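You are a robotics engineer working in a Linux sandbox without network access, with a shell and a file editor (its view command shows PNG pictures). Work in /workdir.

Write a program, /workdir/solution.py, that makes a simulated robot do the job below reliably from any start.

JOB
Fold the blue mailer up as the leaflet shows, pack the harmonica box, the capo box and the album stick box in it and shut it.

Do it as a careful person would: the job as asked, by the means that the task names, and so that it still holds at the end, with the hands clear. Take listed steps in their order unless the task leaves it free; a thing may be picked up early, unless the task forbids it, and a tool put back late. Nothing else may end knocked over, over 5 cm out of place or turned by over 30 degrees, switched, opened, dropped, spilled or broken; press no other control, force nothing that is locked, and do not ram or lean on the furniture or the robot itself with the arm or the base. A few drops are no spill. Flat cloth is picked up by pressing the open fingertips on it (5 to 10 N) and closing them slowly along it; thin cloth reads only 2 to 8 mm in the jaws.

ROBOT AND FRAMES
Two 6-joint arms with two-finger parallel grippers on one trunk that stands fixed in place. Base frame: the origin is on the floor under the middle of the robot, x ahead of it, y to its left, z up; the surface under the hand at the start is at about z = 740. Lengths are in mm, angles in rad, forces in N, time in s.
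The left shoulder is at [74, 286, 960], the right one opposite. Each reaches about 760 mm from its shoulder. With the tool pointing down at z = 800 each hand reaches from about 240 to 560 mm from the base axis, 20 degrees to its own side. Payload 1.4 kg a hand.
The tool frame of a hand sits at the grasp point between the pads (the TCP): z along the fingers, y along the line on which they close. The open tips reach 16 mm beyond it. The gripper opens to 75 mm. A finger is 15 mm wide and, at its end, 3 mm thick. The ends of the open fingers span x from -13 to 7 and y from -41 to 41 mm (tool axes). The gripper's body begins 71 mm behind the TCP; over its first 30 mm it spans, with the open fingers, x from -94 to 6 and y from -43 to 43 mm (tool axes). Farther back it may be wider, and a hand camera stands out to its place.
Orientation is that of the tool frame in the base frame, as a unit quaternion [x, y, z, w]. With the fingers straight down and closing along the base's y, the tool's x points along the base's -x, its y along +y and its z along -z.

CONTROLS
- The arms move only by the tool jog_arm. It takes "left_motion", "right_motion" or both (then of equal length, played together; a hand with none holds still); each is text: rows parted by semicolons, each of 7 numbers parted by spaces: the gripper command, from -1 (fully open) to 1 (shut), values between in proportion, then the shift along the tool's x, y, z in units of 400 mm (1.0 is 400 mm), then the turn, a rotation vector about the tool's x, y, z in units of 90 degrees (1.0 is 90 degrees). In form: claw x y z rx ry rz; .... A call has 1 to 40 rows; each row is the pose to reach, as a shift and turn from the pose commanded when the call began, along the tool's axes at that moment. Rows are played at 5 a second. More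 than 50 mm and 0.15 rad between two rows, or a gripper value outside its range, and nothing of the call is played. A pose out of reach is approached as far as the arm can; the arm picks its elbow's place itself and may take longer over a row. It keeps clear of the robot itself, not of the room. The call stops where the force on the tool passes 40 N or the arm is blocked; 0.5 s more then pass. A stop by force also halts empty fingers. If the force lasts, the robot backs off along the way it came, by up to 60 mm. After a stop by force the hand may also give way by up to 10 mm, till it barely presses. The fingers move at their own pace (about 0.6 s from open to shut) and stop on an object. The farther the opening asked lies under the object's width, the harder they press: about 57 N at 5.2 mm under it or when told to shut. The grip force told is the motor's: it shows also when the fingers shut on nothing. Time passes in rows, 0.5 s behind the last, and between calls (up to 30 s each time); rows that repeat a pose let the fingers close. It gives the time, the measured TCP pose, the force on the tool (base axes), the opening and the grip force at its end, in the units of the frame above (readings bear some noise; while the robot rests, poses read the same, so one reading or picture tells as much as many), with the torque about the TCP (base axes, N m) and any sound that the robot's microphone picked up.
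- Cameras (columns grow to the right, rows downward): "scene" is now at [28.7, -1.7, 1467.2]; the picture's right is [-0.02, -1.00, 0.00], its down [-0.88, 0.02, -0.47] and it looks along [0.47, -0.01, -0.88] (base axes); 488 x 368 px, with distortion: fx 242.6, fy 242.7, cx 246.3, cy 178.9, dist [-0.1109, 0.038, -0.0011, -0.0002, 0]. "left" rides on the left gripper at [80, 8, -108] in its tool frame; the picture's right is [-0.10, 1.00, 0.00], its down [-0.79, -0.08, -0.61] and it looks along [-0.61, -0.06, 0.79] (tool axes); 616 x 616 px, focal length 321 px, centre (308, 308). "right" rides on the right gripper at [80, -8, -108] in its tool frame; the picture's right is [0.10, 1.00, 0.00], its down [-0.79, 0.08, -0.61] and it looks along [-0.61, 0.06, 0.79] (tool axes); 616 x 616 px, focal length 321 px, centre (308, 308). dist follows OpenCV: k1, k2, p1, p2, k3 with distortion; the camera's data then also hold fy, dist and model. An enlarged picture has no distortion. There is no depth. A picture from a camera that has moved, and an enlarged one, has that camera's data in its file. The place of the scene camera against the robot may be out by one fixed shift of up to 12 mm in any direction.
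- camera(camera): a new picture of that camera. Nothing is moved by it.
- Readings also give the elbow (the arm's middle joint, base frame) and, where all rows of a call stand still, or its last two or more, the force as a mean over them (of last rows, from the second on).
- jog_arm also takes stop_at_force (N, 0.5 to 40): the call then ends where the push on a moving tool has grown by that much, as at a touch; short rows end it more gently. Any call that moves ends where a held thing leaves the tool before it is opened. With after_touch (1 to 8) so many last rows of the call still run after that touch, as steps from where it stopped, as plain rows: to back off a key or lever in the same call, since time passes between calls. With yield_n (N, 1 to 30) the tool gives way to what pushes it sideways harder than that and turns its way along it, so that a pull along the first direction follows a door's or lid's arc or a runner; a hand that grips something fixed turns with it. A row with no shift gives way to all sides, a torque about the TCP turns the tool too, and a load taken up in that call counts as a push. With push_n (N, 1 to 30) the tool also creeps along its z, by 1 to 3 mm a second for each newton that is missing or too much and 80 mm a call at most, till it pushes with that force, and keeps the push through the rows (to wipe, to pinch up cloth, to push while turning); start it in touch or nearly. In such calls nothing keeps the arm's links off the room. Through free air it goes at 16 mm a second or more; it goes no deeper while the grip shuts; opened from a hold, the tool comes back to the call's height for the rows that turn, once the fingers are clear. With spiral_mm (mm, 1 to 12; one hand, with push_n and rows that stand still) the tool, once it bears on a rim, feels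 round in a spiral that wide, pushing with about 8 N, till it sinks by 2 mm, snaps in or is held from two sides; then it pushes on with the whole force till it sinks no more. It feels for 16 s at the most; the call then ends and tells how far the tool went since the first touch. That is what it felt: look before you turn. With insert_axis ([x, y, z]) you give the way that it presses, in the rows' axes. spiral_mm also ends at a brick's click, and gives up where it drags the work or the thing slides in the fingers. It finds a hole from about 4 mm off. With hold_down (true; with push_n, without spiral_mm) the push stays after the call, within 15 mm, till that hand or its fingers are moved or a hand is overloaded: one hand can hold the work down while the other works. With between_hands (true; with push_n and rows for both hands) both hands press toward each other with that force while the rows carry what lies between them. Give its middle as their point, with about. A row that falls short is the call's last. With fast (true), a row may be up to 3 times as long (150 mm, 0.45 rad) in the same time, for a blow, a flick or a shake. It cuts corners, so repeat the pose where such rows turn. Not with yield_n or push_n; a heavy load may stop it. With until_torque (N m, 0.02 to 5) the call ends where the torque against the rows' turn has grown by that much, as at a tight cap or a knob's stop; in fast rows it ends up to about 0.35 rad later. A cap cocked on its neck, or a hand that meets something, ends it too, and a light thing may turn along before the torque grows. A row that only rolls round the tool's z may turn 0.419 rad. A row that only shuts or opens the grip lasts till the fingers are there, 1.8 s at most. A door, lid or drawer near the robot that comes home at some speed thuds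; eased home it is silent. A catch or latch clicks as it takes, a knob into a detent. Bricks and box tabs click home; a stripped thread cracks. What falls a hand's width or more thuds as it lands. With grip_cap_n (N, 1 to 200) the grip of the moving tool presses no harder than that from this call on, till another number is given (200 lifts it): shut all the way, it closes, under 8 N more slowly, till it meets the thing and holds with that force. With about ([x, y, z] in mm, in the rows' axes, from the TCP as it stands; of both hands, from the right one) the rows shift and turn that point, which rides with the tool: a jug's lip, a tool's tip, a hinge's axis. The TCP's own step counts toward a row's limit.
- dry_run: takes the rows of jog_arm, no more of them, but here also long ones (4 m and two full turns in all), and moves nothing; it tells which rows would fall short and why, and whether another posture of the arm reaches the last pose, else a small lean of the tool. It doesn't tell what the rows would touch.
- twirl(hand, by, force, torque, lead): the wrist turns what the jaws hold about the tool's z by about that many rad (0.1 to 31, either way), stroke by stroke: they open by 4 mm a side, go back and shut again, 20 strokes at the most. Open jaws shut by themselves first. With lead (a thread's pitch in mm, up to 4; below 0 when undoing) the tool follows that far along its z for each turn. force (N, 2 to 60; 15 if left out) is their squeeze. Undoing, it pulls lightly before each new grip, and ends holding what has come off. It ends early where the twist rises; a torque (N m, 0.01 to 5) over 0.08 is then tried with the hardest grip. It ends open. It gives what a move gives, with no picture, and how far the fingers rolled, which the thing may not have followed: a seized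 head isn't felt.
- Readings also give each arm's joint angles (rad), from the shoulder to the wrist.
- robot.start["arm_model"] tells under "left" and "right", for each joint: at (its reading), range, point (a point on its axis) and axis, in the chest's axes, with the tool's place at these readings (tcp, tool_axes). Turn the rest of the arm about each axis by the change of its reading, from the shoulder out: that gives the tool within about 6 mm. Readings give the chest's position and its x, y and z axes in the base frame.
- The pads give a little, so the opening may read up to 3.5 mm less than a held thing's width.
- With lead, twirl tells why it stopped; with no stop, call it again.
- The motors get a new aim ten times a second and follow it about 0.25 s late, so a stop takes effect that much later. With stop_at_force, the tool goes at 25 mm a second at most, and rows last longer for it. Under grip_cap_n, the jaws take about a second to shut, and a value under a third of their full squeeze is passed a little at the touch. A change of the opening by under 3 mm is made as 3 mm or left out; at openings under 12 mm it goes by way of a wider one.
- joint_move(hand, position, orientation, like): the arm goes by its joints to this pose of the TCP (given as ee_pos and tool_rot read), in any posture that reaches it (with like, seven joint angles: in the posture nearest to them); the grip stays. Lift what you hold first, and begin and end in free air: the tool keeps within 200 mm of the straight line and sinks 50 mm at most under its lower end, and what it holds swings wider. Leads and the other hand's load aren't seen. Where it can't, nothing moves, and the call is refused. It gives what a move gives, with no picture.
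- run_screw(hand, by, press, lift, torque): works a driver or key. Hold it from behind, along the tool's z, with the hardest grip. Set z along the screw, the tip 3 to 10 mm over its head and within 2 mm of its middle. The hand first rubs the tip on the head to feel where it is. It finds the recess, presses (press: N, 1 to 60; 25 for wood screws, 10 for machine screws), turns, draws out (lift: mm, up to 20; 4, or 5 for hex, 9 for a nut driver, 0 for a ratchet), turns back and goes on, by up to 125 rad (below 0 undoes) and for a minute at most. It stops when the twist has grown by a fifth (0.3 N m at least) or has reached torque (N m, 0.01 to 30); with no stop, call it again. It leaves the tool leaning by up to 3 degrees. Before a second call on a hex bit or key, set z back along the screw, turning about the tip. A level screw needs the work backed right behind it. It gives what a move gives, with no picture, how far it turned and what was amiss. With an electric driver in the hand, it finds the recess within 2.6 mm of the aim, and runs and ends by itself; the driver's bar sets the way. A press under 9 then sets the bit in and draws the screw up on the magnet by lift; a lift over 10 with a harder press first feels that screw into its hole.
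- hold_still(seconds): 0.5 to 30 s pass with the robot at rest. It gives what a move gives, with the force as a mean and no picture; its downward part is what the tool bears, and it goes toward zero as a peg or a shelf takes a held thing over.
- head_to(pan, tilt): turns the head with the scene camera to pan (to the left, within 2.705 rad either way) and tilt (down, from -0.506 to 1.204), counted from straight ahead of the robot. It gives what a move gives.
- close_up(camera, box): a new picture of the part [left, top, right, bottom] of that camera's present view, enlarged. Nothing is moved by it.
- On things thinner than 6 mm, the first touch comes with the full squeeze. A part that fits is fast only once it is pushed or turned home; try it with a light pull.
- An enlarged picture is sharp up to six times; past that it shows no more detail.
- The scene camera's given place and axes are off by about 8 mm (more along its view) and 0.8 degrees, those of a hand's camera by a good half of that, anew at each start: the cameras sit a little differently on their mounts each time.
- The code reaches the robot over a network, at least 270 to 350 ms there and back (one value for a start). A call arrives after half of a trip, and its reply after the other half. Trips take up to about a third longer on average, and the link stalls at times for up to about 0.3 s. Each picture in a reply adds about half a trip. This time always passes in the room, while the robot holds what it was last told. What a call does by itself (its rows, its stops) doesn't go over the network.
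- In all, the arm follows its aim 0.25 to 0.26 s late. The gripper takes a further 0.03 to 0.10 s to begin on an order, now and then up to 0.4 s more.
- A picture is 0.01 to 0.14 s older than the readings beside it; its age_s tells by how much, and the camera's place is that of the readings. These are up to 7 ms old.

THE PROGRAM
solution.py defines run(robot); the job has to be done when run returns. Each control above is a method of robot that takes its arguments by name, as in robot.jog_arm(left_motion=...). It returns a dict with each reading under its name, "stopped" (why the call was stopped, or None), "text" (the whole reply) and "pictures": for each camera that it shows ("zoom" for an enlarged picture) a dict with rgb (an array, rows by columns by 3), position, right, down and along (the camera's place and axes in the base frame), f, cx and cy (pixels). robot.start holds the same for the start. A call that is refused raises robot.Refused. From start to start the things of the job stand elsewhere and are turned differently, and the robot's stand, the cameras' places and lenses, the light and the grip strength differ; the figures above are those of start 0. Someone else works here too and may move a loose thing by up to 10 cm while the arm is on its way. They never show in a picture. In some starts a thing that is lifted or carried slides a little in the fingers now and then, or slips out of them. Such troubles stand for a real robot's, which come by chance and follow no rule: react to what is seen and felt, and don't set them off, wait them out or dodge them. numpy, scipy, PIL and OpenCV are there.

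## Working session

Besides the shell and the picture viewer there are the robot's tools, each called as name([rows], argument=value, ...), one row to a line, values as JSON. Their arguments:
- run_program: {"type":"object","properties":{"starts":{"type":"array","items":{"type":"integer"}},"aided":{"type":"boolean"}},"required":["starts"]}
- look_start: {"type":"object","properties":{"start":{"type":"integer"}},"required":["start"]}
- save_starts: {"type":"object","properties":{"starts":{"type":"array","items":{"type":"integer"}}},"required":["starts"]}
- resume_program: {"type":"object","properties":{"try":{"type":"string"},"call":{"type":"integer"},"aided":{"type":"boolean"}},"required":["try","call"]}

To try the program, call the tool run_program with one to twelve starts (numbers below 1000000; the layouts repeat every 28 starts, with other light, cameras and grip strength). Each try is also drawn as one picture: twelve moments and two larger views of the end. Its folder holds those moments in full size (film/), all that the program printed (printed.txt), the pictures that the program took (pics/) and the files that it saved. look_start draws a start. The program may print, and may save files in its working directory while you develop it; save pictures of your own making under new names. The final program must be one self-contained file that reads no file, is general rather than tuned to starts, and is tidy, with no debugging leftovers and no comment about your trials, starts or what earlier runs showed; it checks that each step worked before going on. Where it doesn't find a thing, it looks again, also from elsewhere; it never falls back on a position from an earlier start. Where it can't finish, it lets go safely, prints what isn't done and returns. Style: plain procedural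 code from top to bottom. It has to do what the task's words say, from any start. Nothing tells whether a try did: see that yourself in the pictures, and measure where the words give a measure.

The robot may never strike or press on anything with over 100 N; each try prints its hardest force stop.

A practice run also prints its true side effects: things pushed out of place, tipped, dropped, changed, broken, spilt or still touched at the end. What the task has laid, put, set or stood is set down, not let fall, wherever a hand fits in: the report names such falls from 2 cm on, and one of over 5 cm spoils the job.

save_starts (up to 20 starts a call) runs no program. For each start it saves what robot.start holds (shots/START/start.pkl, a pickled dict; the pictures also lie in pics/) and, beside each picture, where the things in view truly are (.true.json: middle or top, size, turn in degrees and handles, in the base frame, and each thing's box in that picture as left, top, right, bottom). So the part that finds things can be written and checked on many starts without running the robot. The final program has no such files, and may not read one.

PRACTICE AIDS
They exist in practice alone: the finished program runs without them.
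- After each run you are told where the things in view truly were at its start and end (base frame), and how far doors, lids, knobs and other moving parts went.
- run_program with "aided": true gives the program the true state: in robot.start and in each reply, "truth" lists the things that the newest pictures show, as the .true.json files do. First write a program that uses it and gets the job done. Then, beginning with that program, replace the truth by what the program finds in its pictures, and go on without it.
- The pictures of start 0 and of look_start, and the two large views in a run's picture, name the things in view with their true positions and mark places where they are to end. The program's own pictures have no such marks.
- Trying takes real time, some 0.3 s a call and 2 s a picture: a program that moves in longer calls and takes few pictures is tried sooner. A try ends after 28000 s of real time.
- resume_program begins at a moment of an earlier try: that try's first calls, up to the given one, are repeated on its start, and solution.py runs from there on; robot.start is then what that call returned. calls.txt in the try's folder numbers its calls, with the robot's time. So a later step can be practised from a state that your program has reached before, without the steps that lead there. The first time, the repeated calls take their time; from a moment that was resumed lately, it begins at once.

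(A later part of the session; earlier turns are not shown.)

View /workdir/runs/074_start137/film.png

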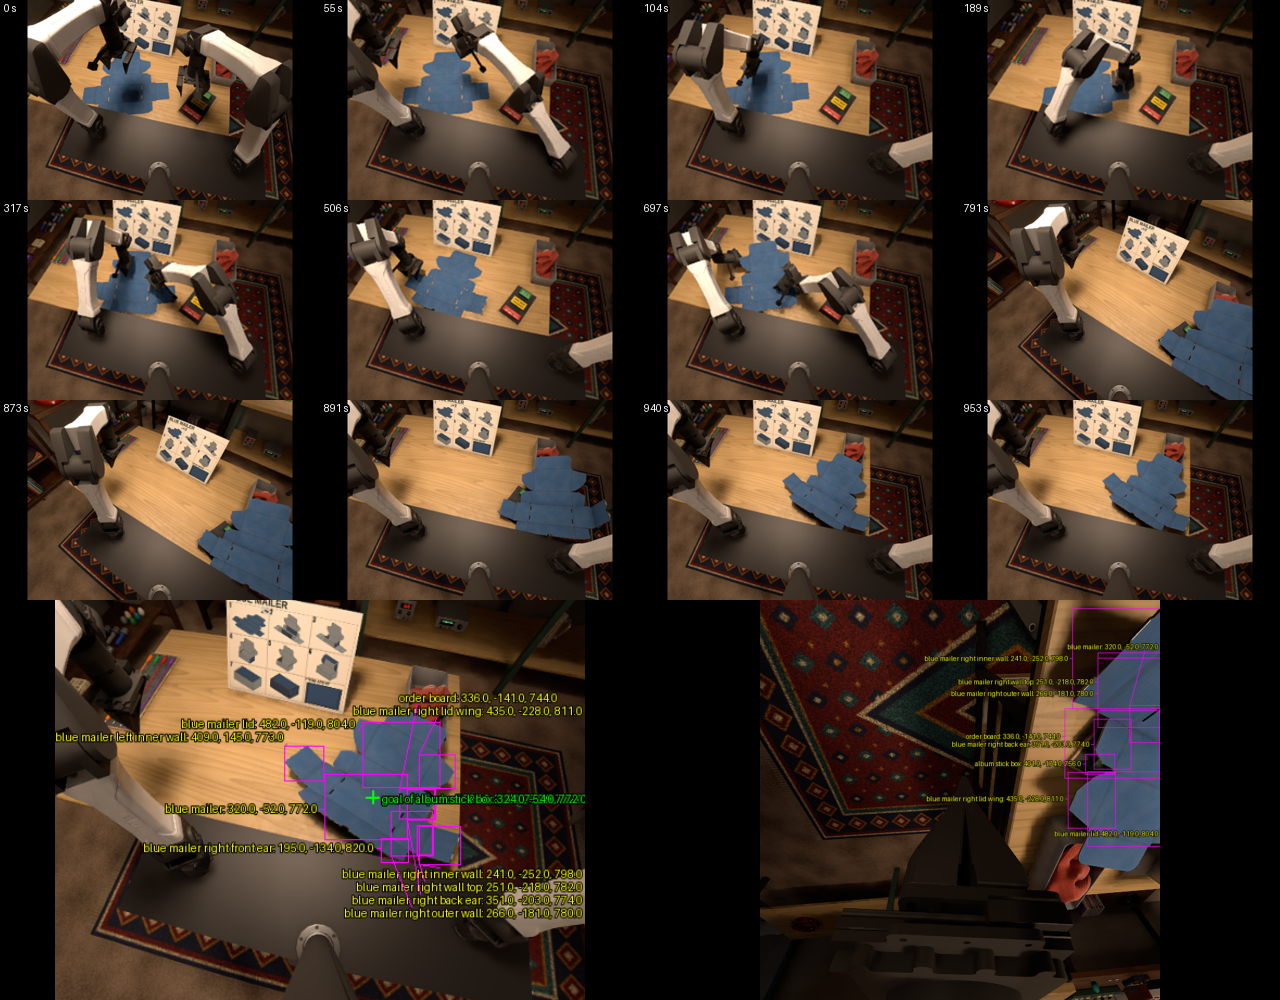

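```bash
cd /workdir && wc -l src/* && ls runs | tail -30
```

```text
   385 src/a_arm.py
    50 src/ab_card.py
   346 src/b_see.py
   197 src/bb_look.py
   209 src/c_hands.py
    86 src/cc_plan.py
   390 src/d_fold.py
   199 src/e_pack.py
   170 src/f_shut.py
   223 src/g_main.py
  2255 total
068_start6
069_start6
070_start6
071_start13
071_start5
072_start43
072_start44
072_start45
072_start46
072_start47
072_start48
072_start49
072_start50
072_start51
072_start52
072_start54
072_start55
073_start49
074_start112
074_start115
074_start117
074_start118
074_start124
074_start137
074_start138
074_start141
074_start142
074_start148
074_start151
074_start154
```

```bash
cd /workdir && cat src/g_main.py && cat e.py
```

```text
# ---------------------------------------------------------------- the job

WORK_AT = {"right": np.array([420.0, 170.0, -85.0]), "left": np.array([435.0, 90.0, -92.0])}


def far_from(goal, by=10):
    return np.abs((goal - STATE["mailer"]) * [1, 1, 3]).max() > by


def give_first_bends():
    """Loosen the panels that are lifted later, sliding the blank to where the hands reach them."""
    needs = {name: lambda poses, name=name: np.max(list(ways_to_loosen(poses, name).values()), axis=0) for name in FLIPS}
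    needs["back"] = lambda poses: np.minimum(spare_to_lift_back_wall(poses),
                                             np.maximum(*(spare_for_inner_wall(poses, h) for h in HANDS)))
    shifts, slid = dict.fromkeys(FLIPS, 1.0), 0
    for _ in range(24):
        look(*(name for name in FLIPS if fold(name)))
        left = [name for name in FLIPS if fold(name) < 9]
        ready = [name for name in left if needs[name](STATE["mailer"][None])[0] > 0]
        for jobs in filter(None, (left + ["back"], ready, left, left[:1] + ["back"], left[:1])):
            goal, spare = choose_pose([needs[job] for job in jobs])
            if spare > 0:
                break
        here = min(need(STATE["mailer"][None])[0] for need in (room_to_spare, *(needs[job] for job in jobs)))
        if here < 4 and spare > here + 4 + 3 * slid and far_from(goal, 7) and slid < 3:
            slide_flat(goal, SLIDE_SPOTS)
            park(*HANDS)
            slid += 1
        elif not left:
            return
        else:
            shifts[jobs[0]] = loosen(jobs[0], shifts[jobs[0]])
            slid = 0
    raise Trouble("the panels did not keep a first bend")


def overbent(name, aim, least, step, most):
    """Fold with `step`, farther each time, till the fold keeps at least this angle."""
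    for top in np.minimum(aim + np.arange(3) * 7, most):
        if fold(name) >= least:
            return
        step(top)
        look(name)
    if fold(name) < least - 8:
        raise Trouble(f"the {name} fold does not stay")


def stand_where(*needs, liked=WORK_AT["right"]):
    """Carry the mailer by an inner wall to where there is room for these needs."""
    def carriable(poses):
        spares = np.array([spare_for_inner_wall(poses, hand) for hand in HANDS])
        return np.r_[np.inf, np.minimum(spares[:, 1:], spares[:, :1]).max(0) + 5]

    for _ in range(3):
        goal = choose_pose([carriable, *needs], liked)[0]
        if not far_from(goal):
            return
        carry_by_side(goal)
        look()


def fold_walls():
    def front(poses):
        return np.min([spare_for_front_wall(poses), *(spare_for_hold(poses, hand) for hand in HANDS)], axis=0)

    def lift_back(top):
        if fold("back") < 15:
            give_first_bends()
        lift_back_wall(top)

    def raise_back(top):
        together = choose_pose([spare_for_back_wall, front], WORK_AT["right"])[1] > 0
        stand_where(spare_for_back_wall, *([front] if together else []))
        raise_back_wall(top)

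    def raise_front(top):
        stand_where(front)
        raise_front_wall(top)

    overbent("back", 92, 42, lift_back, 98)
    if fold("front") < 50:
        overbent("back", 150, 78, raise_back, 156)
    overbent("front", 140, 76, raise_front, 150)
    stand_where(lambda poses: spare_for_hold(poses, "right"), liked=None)


def fold_ears(hand):
    for end in ("back", "front"):
        def step(top):
            hold_with(other(hand), lambda poses: spare_for_ears(poses, hand), WORK_AT[hand])
            fold_ear(hand, end, top)

        overbent(f"{hand} {end} ear", 140, 79, step, 150)


def lock_side(hand):
    def hold():
        hold_with(other(hand), lambda poses: spare_for_side(poses, hand), WORK_AT[hand])

    parts = [f"{hand} {part}" for part in ("outer", "top", "inner")]
    hold()
    if hand == "right" and fold("back") < 85:
        right_back_wall()
    for top in (-14, -24, -34):
        if hand == "left" and fold("left wing") > 6:
            flatten_wing(top)
            look("left wing")
    for _ in range(5):
        if fold(hand + " outer") < 30:
            raise_side(hand)
            look(hand + " outer", hand + " inner")
        elif roll_side(hand):
            STATE["folds"].update(dict.fromkeys([*parts, hand + " front ear", hand + " back ear"], 90))
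            return
        else:
            STATE["folds"].update(zip(parts, (51, 37, 77)))
            look(hand + " outer")
        hold()
    raise Trouble(f"the {hand} side's tabs did not click home")


def pack():
    """Put each box into its berth, and look whether it is there."""
    STATE["packing"] = True
    for _ in range(14):
        park(*HANDS)
        look()
        left = unpacked()
        if not left:
            return
        let_hold_go()
        lying = {name: box for name in left if (box := looking_round(lambda: search_table(name)))}
        if not lying:
            continue
        name, box = next(iter(lying.items()))
        if spare_for_packing(STATE["mailer"][None], name, box)[0] < 2:
            needs = [lambda poses, name=name: spare_for_packing(poses, name, lying[name]) for name in lying]
            needs = needs if choose_pose(needs)[1] > 4 else needs[:1]
            if far_from(choose_pose(needs)[0]):
                hold_with("right", lambda poses: np.min([need(poses) for need in needs], axis=0))
                let_hold_go()
                look()
        sighted = sight_box(name, box)
        if sighted and pick_box(*sighted):
            place_box(name, sighted[0])
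        STATE.pop("set down at", None)
    raise Trouble(f"the {left[0]} box did not get into the mailer")


def fold_wings():
    for hand in HANDS:
        def step(top):
            hold_with(other(hand), lambda poses: spare_for_wing(poses, hand), WORK_AT[hand])
            fold_wing(hand, top)

        overbent(hand + " wing", 156, 86, step, 166)


def shut():
    def spare(poses):
        return np.minimum(spare_for_flap(poses), np.maximum(*(spare_for_lid(poses, hand) for hand in HANDS)))

    if fold("lid") < 15:
        hold_with("left", spare)
        let_hold_go()
        look()
        overbent("flap", 108, 52, fold_flap, 114)
    for _ in range(4):
        if HALF_SHUT < fold("lid") <= TUCKED:
            raise Trouble("the lid's flap has stayed outside")
        shut_lid(max(HANDS, key=lambda hand: spare_for_lid(STATE["mailer"][None], hand)[0]))
        see_lid()
        if fold("lid") > 88:
            return
        if fold("lid") <= TUCKED:
            look("flap")
    raise Trouble("the lid does not stay shut")


def let_go():
    """Set down what is held, open the hands and take them out of the way."""
    if "set down at" in STATE and opening("right") > 10:
        spot = (*STATE.pop("set down at"), None)
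        travel_clear({"right": (solve("right", *raised(spot, OVER_WING)[:2])[0], STATE["right"]["grip"])}, 0)
        move(right=[raised(spot, 20), raised(spot, 0)], step=12)
        move(right=(None, None, OPEN), rest=4)
    let_hold_go()
    for hand in HANDS:
        if np.abs(STATE[hand]["goal"] - PARKED).max() > 0.05:
            move(**{hand: (None, None, min(opening(hand) + 15, OPEN), np.zeros(3))}, rest=3)
            rise(hand)
            park(hand)
    if "tones" in STATE:
        look()


STEPS = [
    ("finding the flat mailer", survey),
    ("raising the front and back walls", fold_walls),
    ("folding the left ears in", lambda: fold_ears("left")),
    ("folding the right ears in", lambda: fold_ears("right")),
    ("locking the right side", lambda: lock_side("right")),
    ("locking the left side", lambda: lock_side("left")),
    ("packing the boxes", pack),
    ("folding the lid's wings", fold_wings),
    ("shutting the lid", shut),
]


def run(robot):
    begin(robot)
    for done, (_, step) in enumerate(STEPS):
        for _ in range(3):
            trouble = attempt(step)
            if trouble is None:
                break
            attempt(let_go)
        else:
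            print(f"Stopped: {trouble}. Not done: " + ", ".join(name for name, _ in STEPS[done:]) + ".")
            return
    print("The mailer is folded, packed and shut.")
NAMES=['cal','walls','lears','rears','rside','lside','packed','wings','shut']
def experiment():
    for k,(name,(_,f)) in enumerate(zip(NAMES,STEPS)):
        if k<STATE.get('stage',0): continue
        for i in range(2):
            try: f(); break
            except (Trouble,STATE['robot'].Refused) as e:
                print('TROUBLE in',name,'t=%.0f'%STATE['reading']['clock'],str(e)[:90]); say('TROUBLE',e,traceback.extract_tb(e.__traceback__)[-4:][0].name); 
                if i==1: return
                attempt(let_go)
        true_mailer(); STATE['stage']=k+1; mark(name)
    print('done')
```

```bash
cd /workdir && cat src/c_hands.py src/cc_plan.py
```

```text
# ---------------------------------------------------------------- hand work on the mailer

CREEP = 1.12  # how much farther sliding fingertips go than the card under them


def other(hand):
    return HANDS[hand == "left"]


def at(point, lean, grip=0.0, finger=0, force=(0, 0, 0), mirror=1):
    """A waypoint with a fingertip at a point of the mailer's frame.

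    `lean` is (camera, tilt, pitch): the azimuth of the hand's camera side, the fingers' tilt from
    straight down toward a quarter turn left of it, and their pitch away from it.  `finger` is 0 for
    the middle between the tips, else +1 for the finger that a positive tilt lowers or -1 for the other.
    """
    camera, tilt, pitch = lean
    flip = np.array([mirror, 1, 1])
    x = heading(flip * [cos(camera), sin(camera), 0])
    tool = np.column_stack([x, np.cross(-UP, x), -UP]) @ turn([1, 0, 0], mirror * tilt) @ turn([0, 1, 0], -pitch)
    tip = TIP + [0, mirror * finger * (grip / 2 + 1), 0]
    return place(flip * point) - tool @ tip, tool, grip, heading(flip * force)


def raised(waypoint, height):
    return waypoint[0] + height * UP, waypoint[1], waypoint[2], np.zeros(3)


def angles_for(hand, waypoint):
    q, miss = solve(hand, *waypoint[:2])
    if miss > 8:
        raise Trouble(f"a place is out of the {hand} hand's reach")
    return q, waypoint[2]


def card_cloud():
    """Points all over the mailer's panels, in the room."""
    points = []
    for name in PANELS:
        rim = np.linspace(FACES[name][0], np.roll(FACES[name][0], -1, 0), 14).reshape(-1, 3)
        points.append(folded(name, np.linspace(rim, rim.mean(0), 5).reshape(-1, 3), STATE["folds"]))
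    return place(np.vstack(points))


def detours(hand, ends):
    """Joint angles higher up, drawn in or farther out to the side than one of these, the nearest first."""
    foot, poses = STATE[hand]["point"][0], []
    steps = [(up, back, aside) for up in (0, 60, 120, 180) for back in (0, 60, 120) for aside in (0, 15, 30)]
    for up, back, aside in sorted(steps, key=lambda step: np.dot(step, [1, 1.1, 4]))[1:]:
        for p, tool, _, _ in (true_chain(hand, q) for q in ends):
            swing_out = turn(UP, -SIDE_OF[hand] * aside)
            poses.append((foot + swing_out @ (p - foot - back * unit((p - foot) * [1, 1, 0])) + up * UP, swing_out @ tool))
    p, tool = map(np.array, zip(*poses))
    return rough_angles(hand, p, tool)[0][room_of_arm(hand, p, tool, OPEN, 0) > 0]


def way_round(hand, goal, grip):
    """Joint angles by which the arm has to go to keep off the mailer and the other arm; None if the direct way is free."""
    start, grip = STATE[hand]["goal"], max(grip, opening(hand))
    card, (others, sizes) = cKDTree(card_cloud()), arm_balls(other(hand), STATE[other(hand)]["goal"], opening(other(hand)))

    def gaps(q):
        centres, radii = arm_balls(hand, q, grip)
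        return (card.query(centres)[0] - radii).min(), (cdist(centres, others) - radii[:, None] - sizes).min()

    def spare(*stops):
        legs = [np.linspace(a, b, 3 + int(np.abs(b - a).max() / 0.07)) for a, b in zip(stops, stops[1:])]
        return min((gaps(q) - needed).min() for q in np.vstack(legs))

    needed = np.min([gaps(start), gaps(goal), (22, 10)], axis=0) - 4
    best = spare(start, goal) + 2, None
    for q in detours(hand, (goal, start)) if best[0] < 2 else ():
        best = max(best, (spare(start, q, goal), q), key=lambda entry: entry[0])
        if best[0] > 0:
            break
    return best[1]


def travel_clear(goals, rest):
    for hand, (q, grip) in goals.items():
        stop = way_round(hand, q, grip)
        if stop is not None:
            travel(**{hand: (stop, grip)}, rest=1)
    travel(**goals, rest=rest)


def go_to(**waypoints):
    travel_clear({hand: angles_for(hand, waypoint) for hand, waypoint in waypoints.items()}, 0)


def rise(*hands, height=90):
    """Take the pressure off and go straight up."""
    move(**{hand: [raised((*aim(hand), None), 0), raised((*aim(hand), None), height)] for hand in hands}, rest=0)


def park(*hands):
    away = {hand: (PARKED, 0.0) for hand in hands
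            if hand != STATE.get("holder") and np.abs(STATE[hand]["goal"] - PARKED).max() > 0.05}
    if away:
        travel_clear(away, 2)


def bear_down(newtons, height=90, **waypoints):
    """Come down from above and press the fingertips on these places."""
    go_to(**{hand: raised(w, height) for hand, w in waypoints.items()})
    for above, within in ((20, 4), (8, 1.5)):
        move(**{hand: raised(w, above) for hand, w in waypoints.items()})
        settle(*waypoints, within=within)
    for force in (newtons, 0.7 * newtons):
        if move(**{hand: [raised(w, 0), (*w[:3], -force * UP)] for hand, w in waypoints.items()}):
            return


def tip_height(p, tool, grip):
    """How far the lowest corner of the fingertips is above the table."""
    return min((p + tool @ [x, s * (grip / 2 + 2), TIP[2]])[2] for x in (-5, 7) for s in (-1, 1)) - TABLE


def feel_table(hand, waypoint, height=0.0):
    """Touch the table, or a surface this high above it, under a waypoint and correct the arm's height by it."""
    down = height - tip_height(*waypoint[:3])
    move(**{hand: raised(waypoint, down + 14)}, step=25)
    settle(hand, within=2.5)
    move(**{hand: [raised(waypoint, down), (None, None, None, -6 * UP)]}, step=5, rest=3)
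    STATE[hand]["errors"][8] -= np.clip(tip_height(*pose(hand), opening(hand)) - height + 0.5, -9, 9)
    move(**{hand: raised(waypoint, down + 7)}, rest=0)


def reaching(hand, spot):
    """A waypoint with the shut fingers on a spot of the room, leaning outward as far as the reach needs."""
    away = (spot - STATE[hand]["point"][0]) * [1, 1, 0]
    across = np.cross(UP, unit(away))
    tool = turn(across, -np.interp(np.linalg.norm(away), [400, 540, 600], [0, 28, 44])) @ axes(-UP, across)
    return spot - tool @ TIP, tool, 0.0, np.zeros(3)


def along_slide(goal, what, beyond=CREEP):
    """What a function gives at each stage of a slide of the mailer to a new pose."""
    start = np.array(STATE["mailer"])
    stages = []
    for share in np.linspace(0, beyond, 2 + int(max(np.abs(goal - start) * [1, 1, 3]) / 20)):
        STATE["mailer"] = start + (goal - start) * share
        stages.append(what())
    STATE["mailer"] = start
    return stages


def slide(goal, **holds):
    """Press the hands on the mailer, each as its function gives, and slide it to a new pose."""
    ways = {hand: along_slide(goal, hold) for hand, hold in holds.items()}
    bear_down(10, **{hand: way[0] for hand, way in ways.items()})
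    for hand, way in ways.items():
        steps = np.diff([p + tool @ TIP for p, tool, _, _ in way], axis=0)
        ways[hand] = [(*w[:3], 10 * (0.45 * step / max(np.linalg.norm(step), 3) - UP)) for w, step in zip(way[1:], steps)]
    follow(6, True, **{hand: way + way[-1:] for hand, way in ways.items()})
    STATE["mailer"] = np.array(goal)
    rise(*ways)


def slide_flat(goal, spots):
    """Slide the flat blank toward a pose, as far as the hands can, by the two of these spots that they reach best."""
    for goal in np.linspace(goal, STATE["mailer"], 5)[:-1]:
        track = np.array(along_slide(goal, lambda: place(spots)))
        cost = {}
        for hand in HANDS:
            reach = np.linalg.norm((track - STATE[hand]["point"][0])[..., :2], axis=2)
            p, tool = map(np.array, zip(*(reaching(hand, spot)[:2] for spot in track.reshape(-1, 3))))
            spare = room_of_arm(hand, p, tool, 0, -35).reshape(reach.shape)
            cost[hand] = (np.maximum(reach - 470, 0) + 4 * np.maximum(290 - reach, 0) + 4 * np.maximum(290 - track[..., 0], 0)
                          + 20 * np.maximum(8 - spare, 0)).max(0)
        apart = (track[:, :, None, 1] - track[:, None, :, 1]).min(0)
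        total = cost["left"][:, None] + cost["right"] + 4 * np.maximum(150 - apart, 0) + 0.3 * np.maximum(300 - apart, 0)
        if total.min() < 350:
            break
    left, right = np.unravel_index(total.argmin(), total.shape)
    slide(goal, left=lambda: reaching("left", place(spots[left])), right=lambda: reaching("right", place(spots[right])))


def arc(wall, along, radius, angle):
    """A point that swings with a wall of the floor: `along` its crease, `radius` out and `angle` up."""
    _, crease, out, _ = PANELS[wall]
    out = np.array([*out, 0.0])
    return np.array([*crease, CARD / 2]) + along * np.abs(np.cross(UP, out)) + radius * (out * cos(angle) + UP * sin(angle))


def swung(waypoint, wall, angle):
    """A waypoint carried round a wall's crease as if the hand were fixed to the wall."""
    _, crease, out, _ = PANELS[wall]
    pivot, step = place([*crease, CARD / 2]), turn(heading([out[1], -out[0], 0]), angle)
    return pivot + step @ (waypoint[0] - pivot), step @ waypoint[1], waypoint[2], step @ waypoint[3]


def pinch(hand, newtons):
    """Shut the jaws on a panel that lies between them."""
    move(**{hand: (None, None, 8.0)})
    move(**{hand: (None, None, 0.0)}, rest=5, grip_cap_n=newtons)
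    return 0.7 < opening(hand) < 7


def carry(hand, goal):
    """Move the mailer to a new pose by the panel that this hand grips."""
    p, tool = aim(hand)
    p, tool = (p - place([0, 0, 0])) @ turn(UP, STATE["mailer"][2]), turn(UP, -STATE["mailer"][2]) @ tool
    move(**{hand: (None, None, None, np.zeros(3))}, rest=0)
    move(**{hand: along_slide(goal, lambda: (place(p), heading(tool.T).T), 1.0)[1:]}, step=15)
    settle(hand, within=2)
    STATE["mailer"] = np.array(goal)


# ---------------------------------------------------------------- choosing where the mailer stands

POSES = np.array(np.meshgrid(np.arange(280, 481, 10.0), np.arange(20, 351, 15.0), np.arange(-130, -44, 5.0))).reshape(3, -1).T
BULGES = np.array([(93, 0, -126, 22), *((x, y, -78, 20) for x in (-86, -45, -4) for y in (-38, 0, 38) if y or x != -45)])


def carried(poses, points):
    """Points of the room that go with the mailer to each of these poses, and the turns that take them there."""
    turns = Rotation.from_rotvec(np.radians(poses[:, 2:] - STATE["mailer"][2]) * UP).as_matrix()
    origins = np.column_stack([poses[:, :2], np.full(len(poses), TABLE)])
    return (np.atleast_2d(points) - place([0, 0, 0])) @ turns.transpose(0, 2, 1) + origins[:, None], turns


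def distance_to(things, points):
    """How far points of the room are from the "low" or the "tall" things on the table, seen from above."""
    return map_coordinates(STATE[things], np.moveaxis((points[..., :2] - CORNER) / GRAIN, -1, 0), order=1, mode="nearest")


def hand_balls(hand, p, tool, grip):
    """For arrays of tool poses, the mm of reach to spare and balls that cover the hand; the last three are its wrist's motor."""
    q, reach = rough_angles(hand, p, tool)
    fingers = [(1, s * (grip / 2 + out), z, radius) for out, z, radius in ((0, 12, 4), (3, -8, 4)) for s in (-1, 1)]
    shape = np.vstack([fingers, BULGES, [(*WRIST, 36)] * 3])
    centres = p[:, None] + shape[:, :3] @ tool.transpose(0, 2, 1)
    azimuth, pitch = SIDE_OF[hand] * q[:, 0], q[:, 1:4].sum(1)
    outward = np.column_stack([-np.cos(pitch) * np.cos(azimuth), -np.cos(pitch) * np.sin(azimuth), np.sin(pitch)])
    centres[:, -2:] += outward[:, None] * [[34], [68]]
    return reach, centres, shape[:, 3]


def room_of_arm(hand, p, tool, grip, push, things=False):
    """For arrays of tool poses, how many mm the arm keeps from its limits and the robot.

    With `things` it also has to keep off other things, and low fingertips have to be over the table.
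    """
    reach, balls, radii = hand_balls(hand, p, tool, grip)
    gaps = [np.hypot(np.maximum(balls[..., 0] - PLATE_FRONT + 0.6 * push, 0),
                     np.maximum(balls[..., 2] - PLATE_TOP + 2 * push, 0)) - 22]
    if things:
        tips = balls[:, :2]
        reach = np.minimum(reach, np.maximum(tips[..., 0] - STATE["edge"] - 13, 10 * (tips[..., 2] - TABLE - 14)).min(1))
        gaps += [np.maximum(distance_to("low", balls) - 5, balls[..., 2] - TABLE - 32),
                 distance_to("tall", balls) - 10 + 0.2 * (balls[..., 2] - TABLE)]
    return np.minimum(reach, (np.min(gaps, axis=0) - radii).min(1))


def off_lid(poses, centres, radii):
    """For each pose of the mailer, how many mm balls in the room keep from its upright lid and wings."""
    origins = np.column_stack([poses[:, :2], np.full(len(poses), TABLE)])
    u, v, z = np.moveaxis((centres - origins[:, None]) @ Rotation.from_rotvec(np.radians(poses[:, 2:]) * UP).as_matrix(), 2, 0)
    gaps = [np.linalg.norm([np.maximum(np.abs(u) - half, 0), v - 59, np.maximum(z - top, 0)], axis=0)
            for half, top in ((90, 253), (155, 170))]
    return (np.minimum(*gaps) - radii).min(1)


def reach_to_spare(poses, **ways):
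    """For each pose of the mailer, how many mm these waypoints keep from the arms' limits, the robot and other things."""
    spares = []
    for hand, way in ways.items():
        for p, tool, grip, force in way:
            moved, turns = carried(poses, p)
            spares.append(room_of_arm(hand, moved[:, 0], turns @ tool, grip, force[2], True))
    return np.min(spares, axis=0)


def room_to_spare(poses):
    """For each pose, how many mm the mailer keeps from other things and its floor from the table's edge."""
    points = np.vstack([folded(name, np.linspace(FACES[name][0], np.roll(FACES[name][0], -1, 0), 3).reshape(-1, 3),
                               STATE["folds"]) for name in PANELS])
    moved = carried(poses, place(points))[0]
    others = np.where(points[:, 2] < 40, distance_to("low", moved), distance_to("tall", moved)).min(1)
    return np.minimum(others, carried(poses, place(FACES["floor"][0]))[0][..., 0].min(1) - STATE["edge"]) - 10


def choose_pose(needs, liked=None):
    """A pose near the liked or present one that has a free way to it and leaves most to spare for all these needs."""
    now = STATE["mailer"]
    poses = np.vstack([now, POSES])
    spares = np.min([need(poses) for need in (room_to_spare, *needs)], axis=0)
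    cost = 25 * np.maximum(8 - spares, 0) + np.linalg.norm((poses - (now if liked is None else liked)) * [1, 1, 3], axis=1)
    cost[0] -= (40 + 25 * max(8 - spares[0], 0)) * (spares[0] > 0)
    least = min(room_to_spare(poses[:1])[0] - 1, 0)
    best = next(k for k in np.argsort(cost) if room_to_spare(np.linspace(now, poses[k], 8)).min() > least)
    return poses[best], spares[best]
```

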